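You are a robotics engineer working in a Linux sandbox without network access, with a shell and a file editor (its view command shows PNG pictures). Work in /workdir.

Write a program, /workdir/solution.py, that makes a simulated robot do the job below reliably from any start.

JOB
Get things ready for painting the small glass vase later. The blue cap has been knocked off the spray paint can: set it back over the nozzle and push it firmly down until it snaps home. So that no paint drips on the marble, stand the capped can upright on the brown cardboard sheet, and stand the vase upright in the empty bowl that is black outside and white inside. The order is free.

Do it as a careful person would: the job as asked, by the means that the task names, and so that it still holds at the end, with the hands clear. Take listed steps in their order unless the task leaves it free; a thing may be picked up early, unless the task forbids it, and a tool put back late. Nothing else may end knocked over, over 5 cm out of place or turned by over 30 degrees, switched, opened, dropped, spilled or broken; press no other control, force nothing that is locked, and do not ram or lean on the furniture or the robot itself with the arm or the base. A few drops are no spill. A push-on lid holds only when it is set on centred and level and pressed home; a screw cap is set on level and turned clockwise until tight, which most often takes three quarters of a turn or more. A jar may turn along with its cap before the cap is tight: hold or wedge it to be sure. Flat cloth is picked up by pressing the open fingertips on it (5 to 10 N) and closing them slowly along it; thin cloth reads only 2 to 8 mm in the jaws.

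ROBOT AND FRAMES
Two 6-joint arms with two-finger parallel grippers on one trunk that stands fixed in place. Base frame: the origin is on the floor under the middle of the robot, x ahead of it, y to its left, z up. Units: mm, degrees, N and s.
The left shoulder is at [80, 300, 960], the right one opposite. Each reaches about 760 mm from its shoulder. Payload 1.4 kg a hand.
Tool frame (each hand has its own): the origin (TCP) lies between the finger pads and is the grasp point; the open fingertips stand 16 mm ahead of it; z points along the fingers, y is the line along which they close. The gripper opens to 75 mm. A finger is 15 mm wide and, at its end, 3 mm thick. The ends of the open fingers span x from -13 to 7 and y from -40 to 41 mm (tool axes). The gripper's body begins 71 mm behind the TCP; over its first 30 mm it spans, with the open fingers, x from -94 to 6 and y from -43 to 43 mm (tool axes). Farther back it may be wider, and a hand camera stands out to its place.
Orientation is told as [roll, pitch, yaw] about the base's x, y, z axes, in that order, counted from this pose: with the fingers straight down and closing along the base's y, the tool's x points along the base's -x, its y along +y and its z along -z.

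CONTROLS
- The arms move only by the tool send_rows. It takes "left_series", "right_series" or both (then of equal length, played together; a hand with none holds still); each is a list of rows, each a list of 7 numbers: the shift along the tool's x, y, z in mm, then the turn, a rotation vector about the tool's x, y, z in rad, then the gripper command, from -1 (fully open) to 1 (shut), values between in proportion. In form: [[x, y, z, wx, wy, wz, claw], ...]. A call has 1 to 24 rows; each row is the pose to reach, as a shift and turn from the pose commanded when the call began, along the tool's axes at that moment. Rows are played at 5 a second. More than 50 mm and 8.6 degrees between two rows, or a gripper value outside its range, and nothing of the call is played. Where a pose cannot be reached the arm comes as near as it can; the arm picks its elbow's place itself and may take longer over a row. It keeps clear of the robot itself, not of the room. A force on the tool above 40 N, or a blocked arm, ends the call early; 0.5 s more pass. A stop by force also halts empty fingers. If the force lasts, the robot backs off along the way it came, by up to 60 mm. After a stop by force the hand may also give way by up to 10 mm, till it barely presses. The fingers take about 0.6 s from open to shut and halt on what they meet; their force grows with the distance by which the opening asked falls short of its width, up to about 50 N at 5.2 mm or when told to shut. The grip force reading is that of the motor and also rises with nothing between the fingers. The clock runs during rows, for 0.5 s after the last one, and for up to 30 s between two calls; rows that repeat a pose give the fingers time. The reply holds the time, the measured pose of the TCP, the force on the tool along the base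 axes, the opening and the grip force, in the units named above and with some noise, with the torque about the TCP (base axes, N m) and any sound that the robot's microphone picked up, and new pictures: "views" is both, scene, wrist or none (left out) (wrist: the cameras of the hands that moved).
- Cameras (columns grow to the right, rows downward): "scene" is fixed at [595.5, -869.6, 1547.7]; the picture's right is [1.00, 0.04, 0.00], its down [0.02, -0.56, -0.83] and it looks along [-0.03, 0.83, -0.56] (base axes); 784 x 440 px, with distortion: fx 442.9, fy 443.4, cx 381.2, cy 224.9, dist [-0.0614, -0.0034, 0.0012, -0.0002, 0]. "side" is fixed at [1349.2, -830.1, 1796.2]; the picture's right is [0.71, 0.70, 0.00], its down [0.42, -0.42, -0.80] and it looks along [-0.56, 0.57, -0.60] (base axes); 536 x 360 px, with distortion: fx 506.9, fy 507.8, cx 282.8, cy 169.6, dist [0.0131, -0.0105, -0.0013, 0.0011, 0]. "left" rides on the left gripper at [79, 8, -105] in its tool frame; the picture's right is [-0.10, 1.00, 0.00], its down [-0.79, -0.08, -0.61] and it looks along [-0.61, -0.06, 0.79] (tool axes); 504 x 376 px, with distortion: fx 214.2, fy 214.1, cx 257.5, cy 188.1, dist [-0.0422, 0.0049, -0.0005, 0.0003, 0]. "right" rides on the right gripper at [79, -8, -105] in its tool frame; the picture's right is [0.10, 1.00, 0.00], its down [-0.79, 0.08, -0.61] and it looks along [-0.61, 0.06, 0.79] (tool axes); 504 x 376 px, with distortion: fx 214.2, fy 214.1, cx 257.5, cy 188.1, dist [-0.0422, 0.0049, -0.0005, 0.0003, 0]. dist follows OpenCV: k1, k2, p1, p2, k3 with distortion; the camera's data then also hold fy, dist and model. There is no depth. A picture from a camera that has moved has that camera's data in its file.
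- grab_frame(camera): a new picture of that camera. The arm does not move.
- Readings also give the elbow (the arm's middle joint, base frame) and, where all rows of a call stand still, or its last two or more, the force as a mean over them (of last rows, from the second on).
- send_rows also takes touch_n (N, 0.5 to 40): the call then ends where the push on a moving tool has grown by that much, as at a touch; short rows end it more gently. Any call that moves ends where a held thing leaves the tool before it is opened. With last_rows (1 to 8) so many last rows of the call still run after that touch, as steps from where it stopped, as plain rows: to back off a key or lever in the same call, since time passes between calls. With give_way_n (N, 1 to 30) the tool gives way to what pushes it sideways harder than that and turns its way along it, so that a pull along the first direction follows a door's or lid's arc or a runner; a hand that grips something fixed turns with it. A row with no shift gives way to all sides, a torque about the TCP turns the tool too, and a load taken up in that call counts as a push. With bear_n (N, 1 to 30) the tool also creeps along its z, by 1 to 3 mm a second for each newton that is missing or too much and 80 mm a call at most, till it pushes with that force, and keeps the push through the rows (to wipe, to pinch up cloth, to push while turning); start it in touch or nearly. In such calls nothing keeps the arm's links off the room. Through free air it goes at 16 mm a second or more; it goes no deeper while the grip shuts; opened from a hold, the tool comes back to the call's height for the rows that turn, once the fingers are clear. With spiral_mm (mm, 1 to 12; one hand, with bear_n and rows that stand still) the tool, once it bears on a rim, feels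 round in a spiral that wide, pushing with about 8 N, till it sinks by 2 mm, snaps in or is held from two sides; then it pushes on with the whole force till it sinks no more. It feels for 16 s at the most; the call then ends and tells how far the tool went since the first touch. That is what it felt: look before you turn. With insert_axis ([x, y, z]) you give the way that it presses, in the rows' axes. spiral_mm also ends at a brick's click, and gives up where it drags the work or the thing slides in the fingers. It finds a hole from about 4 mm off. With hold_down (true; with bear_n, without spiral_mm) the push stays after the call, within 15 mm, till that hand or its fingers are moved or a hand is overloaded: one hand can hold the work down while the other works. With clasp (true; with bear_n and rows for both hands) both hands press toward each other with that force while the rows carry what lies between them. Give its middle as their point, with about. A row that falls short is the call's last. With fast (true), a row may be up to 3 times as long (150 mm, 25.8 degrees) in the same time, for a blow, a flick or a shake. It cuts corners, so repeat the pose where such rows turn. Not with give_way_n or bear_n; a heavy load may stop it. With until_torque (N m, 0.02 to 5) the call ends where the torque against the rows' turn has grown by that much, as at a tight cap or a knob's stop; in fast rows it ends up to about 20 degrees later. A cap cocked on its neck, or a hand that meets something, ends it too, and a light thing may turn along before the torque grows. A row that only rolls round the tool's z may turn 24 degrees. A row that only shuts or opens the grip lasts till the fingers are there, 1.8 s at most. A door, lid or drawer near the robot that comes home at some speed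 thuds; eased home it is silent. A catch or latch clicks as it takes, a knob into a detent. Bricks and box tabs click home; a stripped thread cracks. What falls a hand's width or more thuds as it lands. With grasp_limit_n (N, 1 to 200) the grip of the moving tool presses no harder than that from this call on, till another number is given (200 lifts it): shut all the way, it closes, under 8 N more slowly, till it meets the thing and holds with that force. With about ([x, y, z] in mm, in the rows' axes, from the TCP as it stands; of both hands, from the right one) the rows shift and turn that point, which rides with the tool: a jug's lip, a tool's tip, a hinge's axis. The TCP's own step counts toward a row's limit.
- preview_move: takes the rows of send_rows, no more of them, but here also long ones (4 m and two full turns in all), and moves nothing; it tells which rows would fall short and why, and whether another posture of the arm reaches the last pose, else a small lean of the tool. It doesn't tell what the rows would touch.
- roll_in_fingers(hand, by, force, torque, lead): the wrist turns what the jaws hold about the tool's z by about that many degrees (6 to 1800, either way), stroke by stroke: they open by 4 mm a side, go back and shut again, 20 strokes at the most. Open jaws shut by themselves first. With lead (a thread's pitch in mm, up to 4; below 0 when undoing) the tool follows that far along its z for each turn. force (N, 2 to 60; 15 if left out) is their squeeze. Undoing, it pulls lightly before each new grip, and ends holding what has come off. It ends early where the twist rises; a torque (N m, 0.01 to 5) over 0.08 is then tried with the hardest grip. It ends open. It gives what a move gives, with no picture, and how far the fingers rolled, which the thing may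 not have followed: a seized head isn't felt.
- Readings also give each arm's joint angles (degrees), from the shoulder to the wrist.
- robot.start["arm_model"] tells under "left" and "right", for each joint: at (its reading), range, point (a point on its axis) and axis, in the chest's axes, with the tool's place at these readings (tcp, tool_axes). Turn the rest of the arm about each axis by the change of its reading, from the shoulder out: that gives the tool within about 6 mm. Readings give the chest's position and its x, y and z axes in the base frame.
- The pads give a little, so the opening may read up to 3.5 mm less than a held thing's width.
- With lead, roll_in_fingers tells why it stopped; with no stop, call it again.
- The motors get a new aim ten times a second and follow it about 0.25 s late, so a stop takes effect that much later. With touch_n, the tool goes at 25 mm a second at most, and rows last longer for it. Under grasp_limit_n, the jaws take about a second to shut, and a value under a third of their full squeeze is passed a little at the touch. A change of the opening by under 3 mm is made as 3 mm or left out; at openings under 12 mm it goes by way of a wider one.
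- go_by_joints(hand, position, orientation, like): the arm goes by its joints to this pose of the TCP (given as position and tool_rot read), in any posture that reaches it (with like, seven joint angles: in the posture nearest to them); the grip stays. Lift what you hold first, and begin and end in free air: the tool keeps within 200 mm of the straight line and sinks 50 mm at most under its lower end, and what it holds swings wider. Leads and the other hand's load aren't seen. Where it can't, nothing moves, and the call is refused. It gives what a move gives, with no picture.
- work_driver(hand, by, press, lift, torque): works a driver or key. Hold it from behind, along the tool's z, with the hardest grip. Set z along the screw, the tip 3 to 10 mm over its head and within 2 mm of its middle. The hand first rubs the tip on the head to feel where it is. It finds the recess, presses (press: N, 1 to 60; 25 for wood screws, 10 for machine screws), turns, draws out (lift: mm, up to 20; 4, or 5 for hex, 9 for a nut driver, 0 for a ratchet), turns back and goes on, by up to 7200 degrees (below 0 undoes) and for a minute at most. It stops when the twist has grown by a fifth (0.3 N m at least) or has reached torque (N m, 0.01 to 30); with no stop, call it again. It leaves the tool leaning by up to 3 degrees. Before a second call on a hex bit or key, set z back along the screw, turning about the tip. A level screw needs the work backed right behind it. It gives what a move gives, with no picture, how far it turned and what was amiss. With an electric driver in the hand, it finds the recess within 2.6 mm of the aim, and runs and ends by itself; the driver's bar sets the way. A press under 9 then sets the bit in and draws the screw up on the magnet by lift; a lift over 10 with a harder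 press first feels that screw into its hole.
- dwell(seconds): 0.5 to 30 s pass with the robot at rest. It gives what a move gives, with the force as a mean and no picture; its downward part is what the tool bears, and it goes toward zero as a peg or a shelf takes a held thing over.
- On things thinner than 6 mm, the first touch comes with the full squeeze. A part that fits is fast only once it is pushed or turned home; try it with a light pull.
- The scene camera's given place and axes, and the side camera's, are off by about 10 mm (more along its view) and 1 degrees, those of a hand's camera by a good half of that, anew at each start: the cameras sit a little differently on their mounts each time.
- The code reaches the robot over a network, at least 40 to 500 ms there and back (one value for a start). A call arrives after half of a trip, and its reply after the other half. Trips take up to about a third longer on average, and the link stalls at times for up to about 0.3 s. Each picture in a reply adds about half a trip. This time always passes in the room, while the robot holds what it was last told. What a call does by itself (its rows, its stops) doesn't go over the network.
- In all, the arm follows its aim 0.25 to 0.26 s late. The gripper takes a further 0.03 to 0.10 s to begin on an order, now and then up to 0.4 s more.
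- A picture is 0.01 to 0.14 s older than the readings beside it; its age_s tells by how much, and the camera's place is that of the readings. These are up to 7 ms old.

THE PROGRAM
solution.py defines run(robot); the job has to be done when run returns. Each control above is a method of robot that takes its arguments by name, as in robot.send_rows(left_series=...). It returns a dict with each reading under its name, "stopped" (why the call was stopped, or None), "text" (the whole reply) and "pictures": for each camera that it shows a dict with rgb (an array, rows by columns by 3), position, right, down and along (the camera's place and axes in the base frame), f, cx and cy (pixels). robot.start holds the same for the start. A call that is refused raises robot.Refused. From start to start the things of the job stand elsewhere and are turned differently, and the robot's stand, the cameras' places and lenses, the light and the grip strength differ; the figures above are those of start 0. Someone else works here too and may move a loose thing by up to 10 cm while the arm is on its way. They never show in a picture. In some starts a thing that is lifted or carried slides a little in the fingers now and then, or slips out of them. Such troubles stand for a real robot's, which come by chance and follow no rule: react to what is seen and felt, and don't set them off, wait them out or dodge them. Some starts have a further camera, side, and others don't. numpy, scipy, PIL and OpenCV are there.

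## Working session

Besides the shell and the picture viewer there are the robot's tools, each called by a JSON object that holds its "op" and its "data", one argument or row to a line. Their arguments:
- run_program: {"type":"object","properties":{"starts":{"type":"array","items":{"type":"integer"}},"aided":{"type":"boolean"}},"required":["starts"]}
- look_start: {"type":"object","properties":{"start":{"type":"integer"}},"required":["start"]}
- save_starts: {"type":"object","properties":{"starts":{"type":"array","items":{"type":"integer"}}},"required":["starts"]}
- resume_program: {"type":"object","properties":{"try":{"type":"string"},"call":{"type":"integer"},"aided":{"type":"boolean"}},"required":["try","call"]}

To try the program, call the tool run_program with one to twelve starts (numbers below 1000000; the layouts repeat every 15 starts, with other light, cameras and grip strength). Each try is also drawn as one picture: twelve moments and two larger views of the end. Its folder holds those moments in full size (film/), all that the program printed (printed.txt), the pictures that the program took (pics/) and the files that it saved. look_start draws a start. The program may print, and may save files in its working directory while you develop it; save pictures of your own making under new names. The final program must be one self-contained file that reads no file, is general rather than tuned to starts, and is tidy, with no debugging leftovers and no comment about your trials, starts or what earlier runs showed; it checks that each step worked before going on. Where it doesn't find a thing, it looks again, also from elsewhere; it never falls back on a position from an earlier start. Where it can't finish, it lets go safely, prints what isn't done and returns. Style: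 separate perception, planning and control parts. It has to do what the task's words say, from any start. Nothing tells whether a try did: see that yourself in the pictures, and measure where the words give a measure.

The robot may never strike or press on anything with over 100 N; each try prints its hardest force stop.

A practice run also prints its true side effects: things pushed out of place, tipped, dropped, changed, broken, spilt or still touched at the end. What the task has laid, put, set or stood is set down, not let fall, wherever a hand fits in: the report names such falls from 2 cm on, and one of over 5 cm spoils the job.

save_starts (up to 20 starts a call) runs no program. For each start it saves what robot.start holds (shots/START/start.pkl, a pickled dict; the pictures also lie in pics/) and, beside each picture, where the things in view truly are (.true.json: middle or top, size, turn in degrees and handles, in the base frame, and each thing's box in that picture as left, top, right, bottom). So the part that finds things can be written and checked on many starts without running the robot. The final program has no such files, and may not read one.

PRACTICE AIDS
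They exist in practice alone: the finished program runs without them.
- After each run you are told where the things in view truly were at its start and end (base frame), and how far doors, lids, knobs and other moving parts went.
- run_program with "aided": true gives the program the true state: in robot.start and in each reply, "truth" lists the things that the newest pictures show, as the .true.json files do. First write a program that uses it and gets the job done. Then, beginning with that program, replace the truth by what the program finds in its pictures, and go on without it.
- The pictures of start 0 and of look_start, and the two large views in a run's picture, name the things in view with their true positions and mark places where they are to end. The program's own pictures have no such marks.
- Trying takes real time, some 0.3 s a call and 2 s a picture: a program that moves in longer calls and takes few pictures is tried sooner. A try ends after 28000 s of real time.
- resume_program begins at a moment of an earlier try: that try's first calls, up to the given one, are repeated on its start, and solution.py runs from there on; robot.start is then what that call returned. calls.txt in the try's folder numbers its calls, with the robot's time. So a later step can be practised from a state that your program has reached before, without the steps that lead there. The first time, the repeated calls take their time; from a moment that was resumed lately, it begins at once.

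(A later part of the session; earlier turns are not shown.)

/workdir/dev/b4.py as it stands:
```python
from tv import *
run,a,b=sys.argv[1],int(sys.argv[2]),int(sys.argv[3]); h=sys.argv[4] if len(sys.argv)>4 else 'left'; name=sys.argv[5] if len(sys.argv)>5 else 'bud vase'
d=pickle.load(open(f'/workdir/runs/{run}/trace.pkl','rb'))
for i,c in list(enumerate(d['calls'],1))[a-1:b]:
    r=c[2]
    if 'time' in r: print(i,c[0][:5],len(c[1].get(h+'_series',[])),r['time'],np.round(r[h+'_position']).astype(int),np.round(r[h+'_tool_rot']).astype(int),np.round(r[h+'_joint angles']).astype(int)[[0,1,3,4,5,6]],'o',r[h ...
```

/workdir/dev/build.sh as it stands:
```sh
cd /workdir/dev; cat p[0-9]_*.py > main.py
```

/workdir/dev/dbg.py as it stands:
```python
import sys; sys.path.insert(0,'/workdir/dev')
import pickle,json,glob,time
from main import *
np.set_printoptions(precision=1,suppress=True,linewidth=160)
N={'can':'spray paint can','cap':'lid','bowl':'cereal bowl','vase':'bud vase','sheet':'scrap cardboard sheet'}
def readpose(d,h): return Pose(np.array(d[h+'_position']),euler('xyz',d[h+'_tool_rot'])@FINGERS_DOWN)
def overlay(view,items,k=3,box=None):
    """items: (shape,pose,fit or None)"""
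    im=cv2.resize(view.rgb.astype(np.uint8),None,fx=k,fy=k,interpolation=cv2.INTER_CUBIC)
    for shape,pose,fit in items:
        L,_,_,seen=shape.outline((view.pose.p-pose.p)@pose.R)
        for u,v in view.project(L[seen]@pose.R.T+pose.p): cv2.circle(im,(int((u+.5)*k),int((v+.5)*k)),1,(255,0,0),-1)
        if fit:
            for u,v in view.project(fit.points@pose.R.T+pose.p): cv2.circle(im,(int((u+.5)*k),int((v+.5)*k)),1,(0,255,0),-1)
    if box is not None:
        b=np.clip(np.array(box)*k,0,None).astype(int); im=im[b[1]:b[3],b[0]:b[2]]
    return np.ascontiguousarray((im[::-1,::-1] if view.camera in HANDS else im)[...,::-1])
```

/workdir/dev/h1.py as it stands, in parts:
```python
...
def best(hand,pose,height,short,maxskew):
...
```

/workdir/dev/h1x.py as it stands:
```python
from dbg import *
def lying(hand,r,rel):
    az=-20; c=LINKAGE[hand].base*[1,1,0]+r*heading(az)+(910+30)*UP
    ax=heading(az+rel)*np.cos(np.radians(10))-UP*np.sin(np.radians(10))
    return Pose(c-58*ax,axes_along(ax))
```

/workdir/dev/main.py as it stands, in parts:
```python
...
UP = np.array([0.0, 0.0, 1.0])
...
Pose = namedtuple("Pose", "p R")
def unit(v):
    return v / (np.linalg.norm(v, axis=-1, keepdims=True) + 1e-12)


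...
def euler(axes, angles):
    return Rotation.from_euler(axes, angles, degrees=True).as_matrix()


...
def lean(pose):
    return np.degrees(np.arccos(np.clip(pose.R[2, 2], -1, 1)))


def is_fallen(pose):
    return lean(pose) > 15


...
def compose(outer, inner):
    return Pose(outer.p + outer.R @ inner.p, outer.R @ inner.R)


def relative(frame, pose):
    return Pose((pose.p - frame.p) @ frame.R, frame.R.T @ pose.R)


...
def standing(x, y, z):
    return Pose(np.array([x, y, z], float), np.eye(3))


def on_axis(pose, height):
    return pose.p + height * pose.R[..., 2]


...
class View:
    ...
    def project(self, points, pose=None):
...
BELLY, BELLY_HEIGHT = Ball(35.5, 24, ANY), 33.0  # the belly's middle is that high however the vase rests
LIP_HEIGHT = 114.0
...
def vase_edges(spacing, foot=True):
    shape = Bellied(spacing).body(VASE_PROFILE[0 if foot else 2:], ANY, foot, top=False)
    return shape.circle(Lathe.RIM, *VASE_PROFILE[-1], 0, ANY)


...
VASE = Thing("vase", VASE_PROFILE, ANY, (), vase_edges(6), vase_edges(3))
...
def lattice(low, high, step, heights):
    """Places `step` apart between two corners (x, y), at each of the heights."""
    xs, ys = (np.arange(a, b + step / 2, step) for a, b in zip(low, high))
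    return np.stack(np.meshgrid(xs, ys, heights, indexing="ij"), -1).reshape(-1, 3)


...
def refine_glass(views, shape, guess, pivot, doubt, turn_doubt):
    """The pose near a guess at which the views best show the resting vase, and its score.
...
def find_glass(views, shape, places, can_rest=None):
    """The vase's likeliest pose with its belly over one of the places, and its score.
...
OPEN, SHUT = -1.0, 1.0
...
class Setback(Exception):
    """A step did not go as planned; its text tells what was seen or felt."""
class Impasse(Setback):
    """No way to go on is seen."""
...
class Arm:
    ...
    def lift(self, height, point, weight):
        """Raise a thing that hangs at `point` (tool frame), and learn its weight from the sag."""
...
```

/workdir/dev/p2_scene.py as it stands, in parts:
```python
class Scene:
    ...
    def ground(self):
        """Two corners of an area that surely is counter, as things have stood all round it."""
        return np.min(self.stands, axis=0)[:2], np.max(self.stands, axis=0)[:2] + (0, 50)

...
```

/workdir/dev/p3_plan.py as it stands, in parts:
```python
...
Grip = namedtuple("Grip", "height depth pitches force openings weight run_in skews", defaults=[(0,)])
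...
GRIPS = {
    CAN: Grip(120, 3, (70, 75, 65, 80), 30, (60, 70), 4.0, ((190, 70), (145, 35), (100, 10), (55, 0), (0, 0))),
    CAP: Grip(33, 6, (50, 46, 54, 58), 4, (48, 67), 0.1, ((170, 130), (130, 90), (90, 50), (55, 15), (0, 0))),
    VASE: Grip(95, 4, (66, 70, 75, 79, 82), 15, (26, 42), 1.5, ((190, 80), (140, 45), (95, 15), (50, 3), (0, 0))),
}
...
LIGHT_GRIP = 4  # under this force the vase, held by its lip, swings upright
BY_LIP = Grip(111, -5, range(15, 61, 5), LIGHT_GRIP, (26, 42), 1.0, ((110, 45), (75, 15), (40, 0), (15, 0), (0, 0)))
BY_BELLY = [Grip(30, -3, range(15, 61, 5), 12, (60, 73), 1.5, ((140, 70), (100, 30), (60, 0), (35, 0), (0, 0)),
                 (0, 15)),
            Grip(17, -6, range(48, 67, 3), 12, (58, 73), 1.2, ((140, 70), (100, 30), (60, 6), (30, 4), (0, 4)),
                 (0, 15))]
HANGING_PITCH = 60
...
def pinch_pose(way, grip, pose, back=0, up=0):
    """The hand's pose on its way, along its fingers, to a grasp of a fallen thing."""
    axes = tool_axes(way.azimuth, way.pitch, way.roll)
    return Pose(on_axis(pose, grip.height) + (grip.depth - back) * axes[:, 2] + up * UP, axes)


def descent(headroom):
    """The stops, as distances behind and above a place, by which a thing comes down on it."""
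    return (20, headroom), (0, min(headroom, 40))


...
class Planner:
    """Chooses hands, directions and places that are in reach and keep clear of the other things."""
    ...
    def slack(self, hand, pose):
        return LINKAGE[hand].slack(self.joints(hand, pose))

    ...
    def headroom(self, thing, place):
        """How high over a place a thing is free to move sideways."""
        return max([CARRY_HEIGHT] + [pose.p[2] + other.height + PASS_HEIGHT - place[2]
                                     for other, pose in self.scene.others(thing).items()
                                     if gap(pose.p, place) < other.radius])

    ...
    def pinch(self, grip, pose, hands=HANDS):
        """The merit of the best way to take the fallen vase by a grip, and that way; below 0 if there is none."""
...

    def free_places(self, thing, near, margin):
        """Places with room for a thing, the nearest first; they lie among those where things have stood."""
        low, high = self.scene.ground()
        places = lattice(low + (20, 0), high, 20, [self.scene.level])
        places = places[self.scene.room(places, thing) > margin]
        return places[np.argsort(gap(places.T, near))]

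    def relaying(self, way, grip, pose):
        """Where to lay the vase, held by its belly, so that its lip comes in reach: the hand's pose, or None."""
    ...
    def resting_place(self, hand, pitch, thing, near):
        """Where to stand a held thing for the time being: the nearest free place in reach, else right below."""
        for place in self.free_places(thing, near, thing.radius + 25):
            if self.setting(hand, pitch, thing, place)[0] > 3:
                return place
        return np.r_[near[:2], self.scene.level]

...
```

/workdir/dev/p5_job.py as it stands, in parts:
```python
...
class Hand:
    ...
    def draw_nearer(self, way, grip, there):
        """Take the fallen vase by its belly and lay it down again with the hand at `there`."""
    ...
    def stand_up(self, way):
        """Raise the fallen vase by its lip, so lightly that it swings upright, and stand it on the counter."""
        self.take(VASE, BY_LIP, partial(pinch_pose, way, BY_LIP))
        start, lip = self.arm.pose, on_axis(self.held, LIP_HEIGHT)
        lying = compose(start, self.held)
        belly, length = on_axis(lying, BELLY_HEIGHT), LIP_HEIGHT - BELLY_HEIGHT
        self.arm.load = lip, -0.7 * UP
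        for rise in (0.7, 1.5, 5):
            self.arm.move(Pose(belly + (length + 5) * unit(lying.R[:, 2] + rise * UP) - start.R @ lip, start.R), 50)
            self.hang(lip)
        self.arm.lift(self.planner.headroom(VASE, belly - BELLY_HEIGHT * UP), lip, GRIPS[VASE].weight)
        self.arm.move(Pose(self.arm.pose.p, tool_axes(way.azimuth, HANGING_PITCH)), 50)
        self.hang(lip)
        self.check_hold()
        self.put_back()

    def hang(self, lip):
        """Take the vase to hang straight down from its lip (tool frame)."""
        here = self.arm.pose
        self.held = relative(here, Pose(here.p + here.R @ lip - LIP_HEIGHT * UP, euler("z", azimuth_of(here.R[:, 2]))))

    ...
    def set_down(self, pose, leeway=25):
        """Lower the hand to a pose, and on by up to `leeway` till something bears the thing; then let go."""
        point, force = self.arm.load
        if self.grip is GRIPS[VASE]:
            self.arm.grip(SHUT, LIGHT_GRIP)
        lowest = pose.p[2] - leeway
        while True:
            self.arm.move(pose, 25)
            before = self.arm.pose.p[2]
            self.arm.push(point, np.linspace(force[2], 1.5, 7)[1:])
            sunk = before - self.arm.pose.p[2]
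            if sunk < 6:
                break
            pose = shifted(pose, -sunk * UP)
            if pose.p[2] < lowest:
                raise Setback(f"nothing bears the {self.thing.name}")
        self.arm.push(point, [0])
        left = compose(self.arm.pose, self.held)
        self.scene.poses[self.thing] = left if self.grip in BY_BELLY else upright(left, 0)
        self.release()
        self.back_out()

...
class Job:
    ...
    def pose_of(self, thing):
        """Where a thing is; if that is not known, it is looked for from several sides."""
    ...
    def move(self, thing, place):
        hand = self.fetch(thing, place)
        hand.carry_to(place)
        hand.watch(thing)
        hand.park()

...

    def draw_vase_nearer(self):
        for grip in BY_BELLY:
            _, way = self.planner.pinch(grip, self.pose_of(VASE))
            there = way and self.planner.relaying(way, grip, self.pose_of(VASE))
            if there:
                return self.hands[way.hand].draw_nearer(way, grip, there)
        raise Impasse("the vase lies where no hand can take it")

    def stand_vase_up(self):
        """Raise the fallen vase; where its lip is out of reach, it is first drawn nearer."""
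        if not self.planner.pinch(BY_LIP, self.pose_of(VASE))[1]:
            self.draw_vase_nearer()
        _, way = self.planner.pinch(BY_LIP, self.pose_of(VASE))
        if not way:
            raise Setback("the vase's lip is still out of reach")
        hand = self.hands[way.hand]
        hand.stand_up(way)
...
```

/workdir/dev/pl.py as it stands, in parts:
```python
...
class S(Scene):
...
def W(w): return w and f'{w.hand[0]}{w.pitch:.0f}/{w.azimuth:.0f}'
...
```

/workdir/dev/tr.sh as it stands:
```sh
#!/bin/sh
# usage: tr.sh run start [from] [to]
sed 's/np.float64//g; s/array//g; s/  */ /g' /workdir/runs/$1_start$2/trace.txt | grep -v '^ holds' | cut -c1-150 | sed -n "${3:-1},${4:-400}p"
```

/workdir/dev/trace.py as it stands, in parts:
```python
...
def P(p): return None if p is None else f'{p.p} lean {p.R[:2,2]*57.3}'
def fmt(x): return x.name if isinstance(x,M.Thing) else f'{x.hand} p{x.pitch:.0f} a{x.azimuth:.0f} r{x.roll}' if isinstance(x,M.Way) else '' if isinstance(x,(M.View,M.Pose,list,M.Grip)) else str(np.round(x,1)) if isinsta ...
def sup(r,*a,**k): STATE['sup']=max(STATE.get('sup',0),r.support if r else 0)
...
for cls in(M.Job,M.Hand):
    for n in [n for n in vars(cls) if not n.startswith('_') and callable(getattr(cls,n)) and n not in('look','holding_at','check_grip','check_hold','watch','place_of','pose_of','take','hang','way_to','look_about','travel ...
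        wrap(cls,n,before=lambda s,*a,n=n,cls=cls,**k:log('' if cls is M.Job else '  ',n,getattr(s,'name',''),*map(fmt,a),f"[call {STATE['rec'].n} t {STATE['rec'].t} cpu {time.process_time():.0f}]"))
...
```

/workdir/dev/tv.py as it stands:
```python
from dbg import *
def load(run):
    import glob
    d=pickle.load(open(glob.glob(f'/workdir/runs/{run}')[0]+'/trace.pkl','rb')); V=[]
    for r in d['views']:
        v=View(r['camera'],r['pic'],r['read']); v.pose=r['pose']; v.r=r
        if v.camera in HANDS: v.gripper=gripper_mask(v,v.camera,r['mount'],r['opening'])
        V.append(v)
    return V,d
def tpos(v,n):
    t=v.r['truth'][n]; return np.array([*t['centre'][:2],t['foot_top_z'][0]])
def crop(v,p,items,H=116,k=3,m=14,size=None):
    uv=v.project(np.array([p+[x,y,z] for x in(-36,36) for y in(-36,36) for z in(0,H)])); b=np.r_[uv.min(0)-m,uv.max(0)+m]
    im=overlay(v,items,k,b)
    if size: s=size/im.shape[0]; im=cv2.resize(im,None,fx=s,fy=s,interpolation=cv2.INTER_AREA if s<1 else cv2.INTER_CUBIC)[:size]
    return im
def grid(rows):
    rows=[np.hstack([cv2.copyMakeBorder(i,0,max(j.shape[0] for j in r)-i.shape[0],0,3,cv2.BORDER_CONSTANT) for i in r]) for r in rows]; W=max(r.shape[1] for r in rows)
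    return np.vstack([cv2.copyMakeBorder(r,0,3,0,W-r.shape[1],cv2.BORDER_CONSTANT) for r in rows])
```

```bash
cd /workdir/dev; ls -t | head -8; grep -n "def vase_in_bowl" -A 10 p2_scene.py; grep -n "def relaying" -A 20 p3_plan.py; sh tr.sh 030 12 | sed -n '/TOPPLED/,$p' | cut -c1-130 | grep 'search vase m\|search vase \[[0-9]\|pinch\|PRINT\|in_hand\|relaying\|released\|sight vase' | head -70
```

```text
g4.py
b4.py
__pycache__
main.py
p3_plan.py
h3.py
p5_job.py
p1_see.py
140:    def vase_in_bowl(self, views):
141-        """Whether the views show the vase standing upright in the bowl."""
142-        floor = self.poses[BOWL].p + BOWL_FLOOR * UP
143-        places = lattice(floor[:2] - 25, floor[:2] + 25, 5, floor[2:])
144-        pose, score = find_glass(views, vase_edges(3, foot=False), places, lambda poses: poses.R[:, 2, 2] > 0)
145-        stands = score > 0.25 and not is_fallen(pose)
146-        if stands:
147-            self.poses[VASE] = pose
148-        return stands
201:    def relaying(self, way, grip, pose):
202-        """Where to lay the vase, held by its belly, so that its lip comes in reach: the hand's pose, or None."""
203-        grasp = pinch_pose(way, grip, pose, *grip.run_in[-1])
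204-        held, best = relative(grasp, pose), (0, None)
205-        hull = np.concatenate([HAND_HULL, hull_of(VASE, held)])
206-        for place in self.free_places(VASE, LINKAGE[way.hand].base, 60)[:30:4]:
207-            for swing in (-75, -50, -25, 0, 25, 50, 75):
208-                there = Pose(np.r_[place[:2], grasp.p[2]],
209-                             tool_axes(bearing(way.hand, place) + swing, way.pitch, way.roll))
210-                laid = compose(there, held)
211-                if (on_axis(laid, LIP_HEIGHT)[0] > self.scene.ground()[0][0]
212-                        and self.merit(way.hand, [there], VASE, hull) > 6):
213-                    merit = self.pinch(BY_LIP, laid, [way.hand])[0] - abs(swing) / 75
214-                    best = max(best, (merit, there), key=lambda option: option[0])
215-            if best[0] > 6:
216-                break
217-        return best[1]
218-
219-    def stopover(self, thing, source, target):
220-        """A place on the way where one grasp can leave a thing for another, or None."""
221-        for share in (0.4, 0.3, 0.5, 0.2, 0.6, 0.7):
 search vase mid [536.6 333.1 938.3] lean 100 az 70 T 534,331,881 /100 rival 0.48 mid [536.6 333.1 938.3] lean 100 az 70
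 search vase mid [537.6 333.1 938.3] lean 100 az 70 T 534,331,881 /100 rival 0.39 mid [537.6 333.1 938.3] lean 100 az 70
 pinch 111 5.9 left p25 a57 r-14.689714646076629
 pinch 111 5.9 left p25 a57 r-14.689714646076629
 v44 le sight vase 0.35 mid [532.6 334.1 936.3] lean 100 az 71 T 534,331,881 /100 
 v45 le sight vase 0.44 mid [544.6 339.1 941.3] lean 100 az 69 T 534,331,881 /100 
 v46 le sight vase 0.36 mid [541.6 338.1 946.3] lean 100 az 71 T 534,331,881 /100 
 v47 le sight vase 0.38 mid [537.6 334.1 946.3] lean 100 az 71 T 534,331,881 /100 
 v48 le sight vase 0.36 mid [534.6 330.1 946.3] lean 100 az 72 T 534,331,881 /100 
PRINT Setback: stopped in row 2 (left hand): the held thing left the tool; the commanded pose is now the measured one
 released can: T 596,-76,910 /0; cap: T 470,-20,910 /0; vase: T 605,435,884 /100;
 search vase mid [617.2 437.8 936.3] lean 100 az 58 T 605,435,884 /100 rival 0.42 mid [617.2 437.8 936.3] lean 100 az 58
 search vase mid [609.1 438.6 938.3] lean 100 az 73 T 605,435,884 /100 rival 0.45 mid [609.1 438.6 938.3] lean 100 az 73
 pinch 111 -inf None
 pinch 30 7.8 left p40 a60 r-20.217368691501996
 relaying (([458. , 275. , 945.5]), (21.411183184174106))
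 v66 le sight vase 0.47 mid [612.1 440.6 941.3] lean 100 az 73 T 605,435,884 /100 
 v67 le sight vase 0.77 mid [614.1 443.6 945.3] lean 100 az 74 T 605,435,884 /100 
 v68 le sight vase 0.85 mid [612.1 442.6 945.3] lean 100 az 74 T 605,435,884 /100 
 v69 le sight vase 0.86 mid [611.1 440.6 946.3] lean 100 az 71 T 605,435,884 /100 
 v70 le sight vase 0.81 mid [613.1 440.6 946.3] lean 100 az 73 T 609,434,886 /100 
 released can: T 596,-76,910 /0; cap: T 470,-20,910 /0; vase: T 496,303,889 /100;
 v71 le sight vase 0.47 mid [496.2 287.9 942.5] lean 99 az 34 T 500,300,895 /100 
 pinch 111 10.7 left p25 a34 r0.08921799437624112
 v72 le sight vase 0.08 None T 500,300,895 /100 
PRINT Setback: the vase is not where it was
 released can: T 596,-76,910 /0; cap: T 470,-20,910 /0; vase: T 500,300,895 /100;
 search vase mid [502.1 303.6 938.3] lean 100 az 49 T 500,300,895 /100 rival 0.41 mid [502.1 303.6 938.3] lean 100 az 49
 search vase mid [503.1 301.6 939.3] lean 100 az 49 T 500,300,895 /100 rival 0.44 mid [503.1 301.6 939.3] lean 100 az 49
 pinch 111 9.9 left p25 a53 r4.519315813542842
 pinch 111 9.9 left p25 a53 r4.519315813542842
 v90 le sight vase 0.30 mid [507.1 306.6 941.3] lean 100 az 49 T 500,300,895 /100 
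 v91 le sight vase 0.42 mid [515.1 307.6 943.3] lean 100 az 49 T 500,300,895 /100 
 v92 le sight vase 0.46 mid [505.1 303.6 944.3] lean 100 az 50 T 500,300,895 /100 
 v93 le sight vase 0.45 mid [503.1 304.6 944.3] lean 100 az 49 T 500,300,895 /100 
 v94 le sight vase 0.51 mid [499.1 299.6 944.3] lean 100 az 49 T 500,300,895 /100 
PRINT Setback: stopped in row 1 (left hand): the held thing left the tool; the commanded pose is now the measured one
 released can: T 596,-76,910 /0; cap: T 470,-20,910 /0; vase: T 582,343,888 /100;
 search vase mid [569.3 355.3 938.3] lean 100 az 60 T 582,343,888 /100 rival 0.34 mid [569.3 355.3 938.3] lean 100 az 60
 search vase mid [585.1 343.9 940.3] lean 100 az 26 T 582,343,888 /100 rival 0.36 mid [585.1 343.9 940.3] lean 100 az 26
 pinch 111 4.7 left p35 a15 r-16.04709524999256
 pinch 111 4.7 left p35 a15 r-16.04709524999256
 v112 le sight vase 0.16 None T 582,343,888 /100 
PRINT Setback: the vase is not where it was
 released can: T 596,-76,910 /0; cap: T 470,-20,910 /0; vase: T 582,343,888 /100;
 search vase mid [568. 357. 938.3] lean 100 az 63 T 582,343,888 /100 rival 0.34 mid [568. 357. 938.3] lean 100 az 63
 search vase mid [583.8 344.4 938.3] lean 100 az 27 T 582,343,888 /100 rival 0.39 mid [583.8 344.4 938.3] lean 100 az 27
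 pinch 111 4.2 left p35 a23 r-6.450334506540183
 pinch 111 4.2 left p35 a23 r-6.450334506540183
 v130 le sight vase 0.45 mid [572.8 345.4 933.3] lean 100 az 29 T 582,343,888 /100 
 v131 le sight vase 0.57 mid [586.8 352.4 941.3] lean 100 az 26 T 582,347,888 /100 
 v132 le sight vase 0.63 mid [588.8 348.4 945.3] lean 100 az 23 T 582,347,888 /100 
 v133 le sight vase 0.48 mid [593.8 351.4 948.3] lean 100 az 25 T 582,347,888 /100 
 v134 le sight vase 0.48 mid [599.8 350.4 948.3] lean 100 az 22 T 582,347,888 /100 
 v135 in_hand vase sup 0.11 None None o 37.5 T 567,354,931 /13
 v136 in_hand vase sup 0.21 None None o 37.5 T 572,354,941 /13
 v137 in_hand vase sup 0.25 None None o 37.2 T 558,285,915 /13
 v138 in_hand vase sup 0.26 None None o 37.2 T 558,285,915 /13
 released can: T 596,-76,910 /0; cap: T 470,-20,910 /0; vase: T 570,297,909 /1;
 v139 le sight vase 0.10 None T 570,298,910 /0 rival 0.61 [577.2 301.4 913.4]
PRINT Setback: the vase is not where it was
 released can: T 596,-76,910 /0; cap: T 470,-20,910 /0; vase: T 570,298,910 /0;
 search vase [571. 299. 909.7] T 570,298,910 /0 rival 0.46 [571. 299. 909.7]
 v151 le sight vase 0.48 [576.3 297.8 908.1] T 570,298,910 /0 rival 0.46 [574. 298. 909.7]
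 v152 le sight vase 0.66 [576.3 297.8 909.7] T 570,298,910 /0 rival 0.57 [580.3 297.8 908.1]
 v153 le sight vase 0.61 [573.8 300.9 911.3] T 570,298,910 /0 rival 0.53 [575.3 300.8 909.7]
 v154 le sight vase 0.70 [571.1 301.1 912.9] T 570,298,910 /0 rival 0.61 [572.8 300.9 911.3]
 v155 le sight vase 0.68 [573.9 301.8 914.5] T 570,298,910 /0 rival 0.67 [570.1 302.1 912.9]
 v156 in_hand vase sup 0.63 [577.9 301.2 946.9] lean [-0.9 -0. ] [0. 0. 0.] o 36.4 T 571,298,939 /3
 v157 in_hand vase sup 0.61 [500.2 187.3 993.6] lean [-0.4 -0.1] [0. 0. 0.] o 36.4 T 494,188,988 /3
```

```bash
cd /workdir/dev; python3 b4.py 030_start12 186 197; echo; python3 b4.py 030_start12 360 371; echo; python3 b4.py 030_start7 122 136
```

```text
186 send_ 1 370.3 [554 376 935] [ -2 -23  71] [ -7  49  44  74 110  62] o 75.0 0.1  [([534, 331, 940], 100)]
187 dwell 0 371.5 [554 376 935] [ -2 -23  71] [ -7  49  44  74 110  62] o 75.0 0.1  [([534, 331, 940], 100)]
189 send_ 1 373.3 [550 373 930] [ -2 -23  71] [ -6  47  49  72 110  62] o 75.0 0.0  [([534, 331, 940], 100)]
190 send_ 1 374.3 [546 374 933] [ -1 -22  71] [ -6  48  48  74 110  62] o 75.0 0.1  [([534, 331, 940], 100)]
191 send_ 1 375.3 [550 372 934] [ -2 -23  71] [ -6  47  48  73 110  62] o 75.0 0.2  [([534, 331, 940], 100)]
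192 send_ 8 380.1 [550 372 934] [ -2 -23  71] [ -6  47  48  73 110  62] o 39.2 7.8  [([536, 330, 939], 100)]
193 send_ 7 382.4 [554 369 982] [ -3 -23  71] [ -6  56  21  90 110  63] o 39.2 2.9  [([561, 345, 966], 41)]
194 send_ 6 384.7 [556 367 996] [ -6 -24  73] [ -5  53  23  88 110  63] o 13.7 0.0 stopped in row 2 ( [([605, 435, 940], 100)]
195 dwell 0 386.5 [557 366 996] [ -6 -25  72] [ -5  54  22  89 110  63] o 0.0 20.4  [([605, 435, 940], 100)]
196 go_by 0 387.5 [564 367 995] [ -7 -25  73] [ -5  55  20  88 110  63] o 0.0 20.6  [([605, 435, 940], 100)]
197 send_ 8 390.4 [ 564  367 1000] [ -8 -25  73] [ -5  55  19  89 110  63] o 74.8 0.0  [([605, 435, 940], 100)]

360 send_ 1 679.7 [528 335 933] [  7 -22  46] [ -1  44  54  71 110  44] o 75.0 0.0  [([500, 300, 940], 100)]
361 send_ 1 680.7 [531 335 935] [  6 -22  46] [ -1  44  54  70 110  44] o 75.0 0.0  [([500, 300, 940], 100)]
362 send_ 1 681.7 [533 334 934] [  6 -23  46] [ -1  44  54  70 110  44] o 75.0 0.1  [([500, 300, 940], 100)]
363 send_ 1 682.6 [530 334 933] [  6 -22  46] [ -1  44  54  70 110  44] o 75.0 0.0  [([500, 300, 940], 100)]
364 send_ 1 683.6 [533 334 933] [  6 -22  46] [ -1  44  54  70 110  44] o 75.0 0.1  [([500, 300, 940], 100)]
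365 send_ 8 688.6 [533 334 930] [  6 -22  46] [ -1  44  54  70 110  44] o 38.9 7.2  [([500, 300, 940], 100)]
366 send_ 7 690.8 [531 330 986] [  6 -22  46] [  0  49  33  87 110  44] o 38.6 5.6  [([496, 307, 960], 61)]
367 send_ 5 692.8 [ 538  312 1021] [  1 -26  48] [  2  48  26  88 110  47] o 37.8 0.1  [([520, 315, 965], 43)]
368 send_ 7 693.9 [ 540  313 1026] [  0 -27  48] [  2  47  26  88 111  47] o 21.8 0.1 stopped in row 1 ( [([582, 343, 940], 100)]
369 dwell 0 695.6 [ 539  312 1024] [  1 -27  48] [  2  48  25  89 111  47] o 0.0 44.6  [([582, 343, 940], 100)]
370 go_by 0 696.7 [ 545  312 1025] [  0 -28  48] [  2  49  24  88 111  47] o 0.0 44.7  [([582, 343, 940], 100)]
371 send_ 8 699.5 [ 547  312 1029] [ -1 -28  49] [  2  48  25  87 111  47] o 75.0 0.1  [([582, 343, 940], 100)]

123 send_ 10 244.8 [ 588  316 1047] [-32 -37 110] [  8  51  21  88 134  99] o 74.6 0.0  [([564, 413, 940], 100)]
124 dwell 0 246.0 [ 588  316 1046] [-32 -37 110] [  8  51  22  88 134  99] o 74.6 0.0  [([564, 413, 940], 100)]
126 send_ 7 248.6 [557 352 990] [-19 -42 102] [  4  43  48  78 134  94] o 74.6 0.1  [([564, 413, 940], 100)]
127 send_ 1 249.5 [555 353 982] [-16 -42 100] [  3  45  46  80 134  94] o 74.6 0.0  [([535, 417, 939], 100)]
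128 dwell 0 250.7 [555 353 982] [-16 -42 100] [  3  45  46  80 134  94] o 74.6 0.2  [([535, 417, 939], 100)]
130 send_ 8 253.4 [555 353 982] [-16 -42 100] [  3  45  46  80 134  94] o 74.6 0.1  [([535, 417, 939], 100)]
131 send_ 8 255.8 [ 583  305 1079] [-37 -34 113] [  9  48  22  88 134 101] o 74.6 0.0  [([535, 417, 939], 100)]
132 send_ 21 260.7 [ 363  305 1158] [  1 -46  -1] [ -1 -15  85  64  89  -2] o 74.6 0.0  [([535, 417, 939], 100)]
133 send_ 1 261.6 [ 361  285 1141] [  1 -46  -6] [  2 -18  91  60  89  -2] o 74.6 0.1  [([535, 417, 939], 100)]
134 dwell 0 262.8 [ 361  285 1141] [  1 -46  -6] [  2 -18  91  60  89  -2] o 74.6 0.0  [([535, 417, 939], 100)]
136 send_ 1 264.0 [ 363  305 1157] [  1 -46  -2] [ -1 -15  85  64  89  -2] o 74.6 0.0  [([535, 417, 939], 100)]
```

```bash
cd /workdir/dev; cat > b3.py <<'E'
from tv import *
ims=[]
for run,i in (('030_start12',48),('030_start12',94),('030_start2',37),('030_start0',43)):
    V,d=load(run); v=V[i]; p,s=refine_glass([v],VASE.fine,v.r['poses']['vase'],58,8,5)
    c=v.project(on_axis(p,111)); b=np.r_[c-(95,75),c+(95,110)]
    ims.append(overlay(v,[(VASE.coarse,p,None)],3.5,b))
cv2.imwrite('b1.png',grid([ims[:2],ims[2:]]))
E
python3 b3.py
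```

```text
(no output)
```

View /workdir/dev/b1.png

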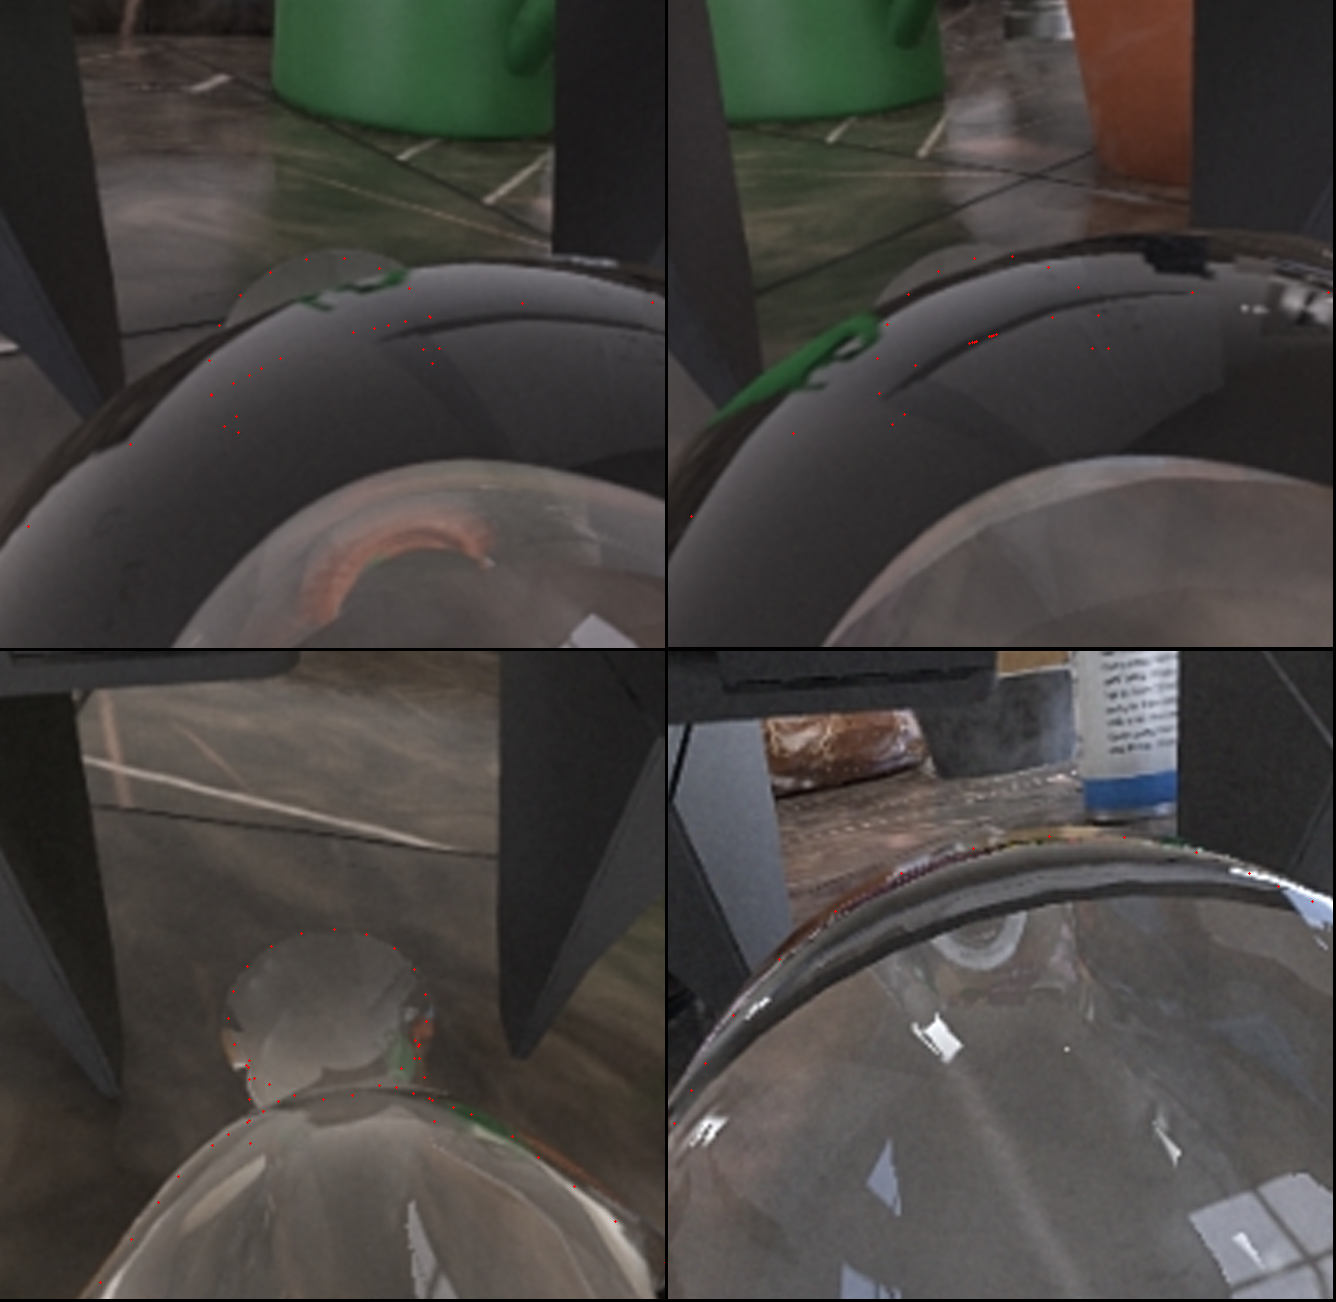

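```bash
cd /workdir/dev; python3 - <<'E'
def sub(f,a,b):
    s=open(f).read(); assert s.count(a)==1,(f,a,s.count(a)); open(f,'w').write(s.replace(a,b))
sub('p2_scene.py','''        pose, score = find_glass(views, vase_edges(3, foot=False), places, lambda poses: poses.R[:, 2, 2] > 0)
        stands = score > 0.25 and not is_fallen(pose)
        if stands:
            self.poses[VASE] = pose
        return stands''','''        pose, score = find_glass(views, vase_edges(3, foot=False), places)
        if score > 0.25:
            self.poses[VASE] = pose
        return score > 0.25''')
sub('p2_scene.py','''        return np.min(self.stands, axis=0)[:2], np.max(self.stands, axis=0)[:2] + (0, 50)''',
'''        return np.min(self.stands, axis=0)[:2] - (25, 0), np.max(self.stands, axis=0)[:2] + (0, 50)''')
sub('p3_plan.py','''BY_LIP = Grip(111, -5, range(15, 61, 5), LIGHT_GRIP,''','''BY_LIP = Grip(111, -4, range(15, 61, 5), 9,''')
sub('p3_plan.py','''    def free_places(self, thing, near, margin):''','''    def free_places(self, thing, near, margin, inset=0):''')
sub('p3_plan.py','''lattice(low + (20, 0), high, 20''','''lattice(low + (inset, 0), high, 20''')
sub('p3_plan.py','''self.free_places(thing, near, thing.radius + 25):''','''self.free_places(thing, near, thing.radius + 25, thing.radius):''')
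sub('p3_plan.py','''    def relaying(self, way, grip, pose):
        """Where to lay the vase, held by its belly, so that its lip comes in reach: the hand's pose, or None."""''','''    def relaying(self, way, grip, pose, least):
        """The hand's pose that lays the vase where its lip can be taken with more than the `least` merit, or None."""''')
sub('p3_plan.py','held, best = relative(grasp, pose), (0, None)','held, best = relative(grasp, pose), (least, None)')
sub('p3_plan.py','''[:30:4]:''','''[:45:4]:''')
sub('p3_plan.py','''if best[0] > 6:''','''if best[0] > 7:''')
sub('p3_plan.py','''def descent(headroom):''','''def raising(way, start, lying):
    """The hand's poses that draw the fallen vase's lip up over its belly; the hand tilts along with it."""
    lip = relative(start, standing(*on_axis(lying, LIP_HEIGHT))).p
    poses = []
    for rise, share in ((0.7, 0.4), (1.5, 0.75), (5, 1)):
        axes = start.R @ euler("y", share * (way.pitch - HANGING_PITCH))
        reach = (LIP_HEIGHT - BELLY_HEIGHT + 5) * unit(lying.R[:, 2] + rise * UP)
        poses.append(Pose(on_axis(lying, BELLY_HEIGHT) + reach - axes @ lip, axes))
    return poses


def descent(headroom):''')
sub('p5_job.py','''        start, lip = self.arm.pose, on_axis(self.held, LIP_HEIGHT)
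        lying = compose(start, self.held)
        belly, length = on_axis(lying, BELLY_HEIGHT), LIP_HEIGHT - BELLY_HEIGHT
        self.arm.load = lip, -0.7 * UP
        for rise in (0.7, 1.5, 5):
            self.arm.move(Pose(belly + (length + 5) * unit(lying.R[:, 2] + rise * UP) - start.R @ lip, start.R), 50)
            self.hang(lip)
        self.arm.lift(self.planner.headroom(VASE, belly - BELLY_HEIGHT * UP), lip, GRIPS[VASE].weight)
''','''        lip = on_axis(self.held, LIP_HEIGHT)
        self.arm.load = lip, -0.7 * UP
        for pose in raising(way, self.arm.pose, compose(self.arm.pose, self.held)):
            self.arm.move(pose, 50)
            self.hang(lip)
        self.arm.lift(self.planner.headroom(VASE, compose(self.arm.pose, self.held).p), lip, GRIPS[VASE].weight)
''')
sub('p5_job.py','''        if self.grip is GRIPS[VASE]:
            self.arm.grip(SHUT, LIGHT_GRIP)''','''        if self.grip in (GRIPS[VASE], BY_LIP):
            self.arm.grip(SHUT, LIGHT_GRIP)''')
sub('p5_job.py','''    def draw_vase_nearer(self):
        for grip in BY_BELLY:
            _, way = self.planner.pinch(grip, self.pose_of(VASE))
            there = way and self.planner.relaying(way, grip, self.pose_of(VASE))
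            if there:
                return self.hands[way.hand].draw_nearer(way, grip, there)
        raise Impasse("the vase lies where no hand can take it")

    def stand_vase_up(self):
        """Raise the fallen vase; where its lip is out of reach, it is first drawn nearer."""
        if not self.planner.pinch(BY_LIP, self.pose_of(VASE))[1]:
            self.draw_vase_nearer()
        _, way = self.planner.pinch(BY_LIP, self.pose_of(VASE))
        if not way:
            raise Setback("the vase's lip is still out of reach")
''','''    def draw_vase_nearer(self, merit):
        """Lay the fallen vase where its lip can be taken with a better merit, if there is a way."""
        for grip in BY_BELLY:
            _, way = self.planner.pinch(grip, self.pose_of(VASE))
            there = way and self.planner.relaying(way, grip, self.pose_of(VASE), max(0, merit + 1.5))
            if there:
                return self.hands[way.hand].draw_nearer(way, grip, there)

    def stand_vase_up(self):
        """Raise the fallen vase; where its lip is hard to reach, it is first drawn nearer."""
        merit, way = self.planner.pinch(BY_LIP, self.pose_of(VASE))
        if merit < 4:
            self.draw_vase_nearer(merit)
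            merit, way = self.planner.pinch(BY_LIP, self.pose_of(VASE))
        if not way:
            raise Impasse("the vase lies where no hand can take its lip")
''')
E
sh build.sh; python3 - <<'E'
import sys; sys.path.insert(0,'/workdir/dev')
from pl import *
from h1x import lying
s=S(4); s.poses={}; P=Planner(s)
for r,rel in ((500,0),(520,40),(480,90),(500,-60),(560,140),(640,180)):
    p=lying('left',r,rel); m,w=P.pinch(BY_LIP,p); g=pinch_pose(w,BY_LIP,p)
    print(r,rel,round(m,1),W(w),round(w.roll),[(q.p,round(180-lean(q)),round(P.slack('left',q))) for q in [g]+raising(w,g,p)])
E
grep -n "def headroom" -A6 p3_plan.py
```

```text
500 0 9.0 l30/-20 0 [(array([577. , 111.8, 934.3]), 30, 19), (array([572.7, 113.4, 987.7]), 42, 37), (array([ 549.2,  122. , 1015.2]), 52, 58), (array([ 517. ,  133.7, 1029.6]), 60, 55)]
520 40 5.0 l30/7 -16 [(array([595.7, 139.7, 934.3]), 30, 12), (array([591.4, 138. , 987.8]), 42, 25), (array([ 567.9,  129.3, 1015.2]), 52, 43), (array([ 535.8,  117.5, 1029.6]), 59, 49)]
480 90 4.1 l15/34 -38 [(array([528. , 184.3, 934.7]), 15, 19), (array([526.5, 179.4, 987.9]), 31, 3), (array([ 518.2,  155.6, 1015. ]), 46, -16), (array([ 506.6,  123.4, 1029.1]), 57, -31)]
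500 -60 8.2 l30/-73 9 [(array([538.3,  79.5, 934.3]), 30, 18), (array([537.6,  84.1, 987.8]), 42, 20), (array([ 533.4,  108.7, 1015.2]), 52, 30), (array([ 527.5,  142.5, 1029.6]), 60, 31)]
560 140 9.9 l30/-56 4 [(array([559. , 155.3, 934.3]), 30, 25), (array([560.5, 152.7, 989. ]), 42, 31), (array([ 572.5,  132. , 1017.4]), 52, 35), (array([ 589.2,  103. , 1032.5]), 60, 35)]
640 180 10.2 l35/-20 0 [(array([610.2,  99.7, 934.1]), 35, 9), (array([613.3,  98.6, 988.7]), 45, 22), (array([ 635.8,   90.4, 1017.2]), 54, 24), (array([ 667.4,   78.9, 1032.3]), 60, 15)]
151:    def headroom(self, thing, place):
152-        """How high over a place a thing is free to move sideways."""
153-        return max([CARRY_HEIGHT] + [pose.p[2] + other.height + PASS_HEIGHT - place[2]
154-                                     for other, pose in self.scene.others(thing).items()
155-                                     if gap(pose.p, place) < other.radius])
156-
157-    def best_way(self, hand, pitch, thing, place, stops):
```

```bash
cd /workdir/dev; python3 - <<'E'
def sub(f,a,b):
    s=open(f).read(); assert s.count(a)==1,(f,a,s.count(a)); open(f,'w').write(s.replace(a,b))
sub('p3_plan.py','''    poses = []
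    for rise, share''','''    tilt, poses = (way.pitch - HANGING_PITCH) * (1 - abs(way.roll) / 45), []
    for rise, share''')
sub('p3_plan.py','''euler("y", share * (way.pitch - HANGING_PITCH))''','''euler("y", share * tilt)''')
E
sh build.sh; sed -i "s/r{x.roll}/r{x.roll:.0f}/; s/'' if isinstance(x,(M.View,M.Pose,list,M.Grip))/'' if isinstance(x,(M.View,M.Pose,list,M.Grip,tuple))/; s/'park','rise')/'park','rise','search')/" trace.py; cp trace.py ../solution.py
```

```text
(no output)
```

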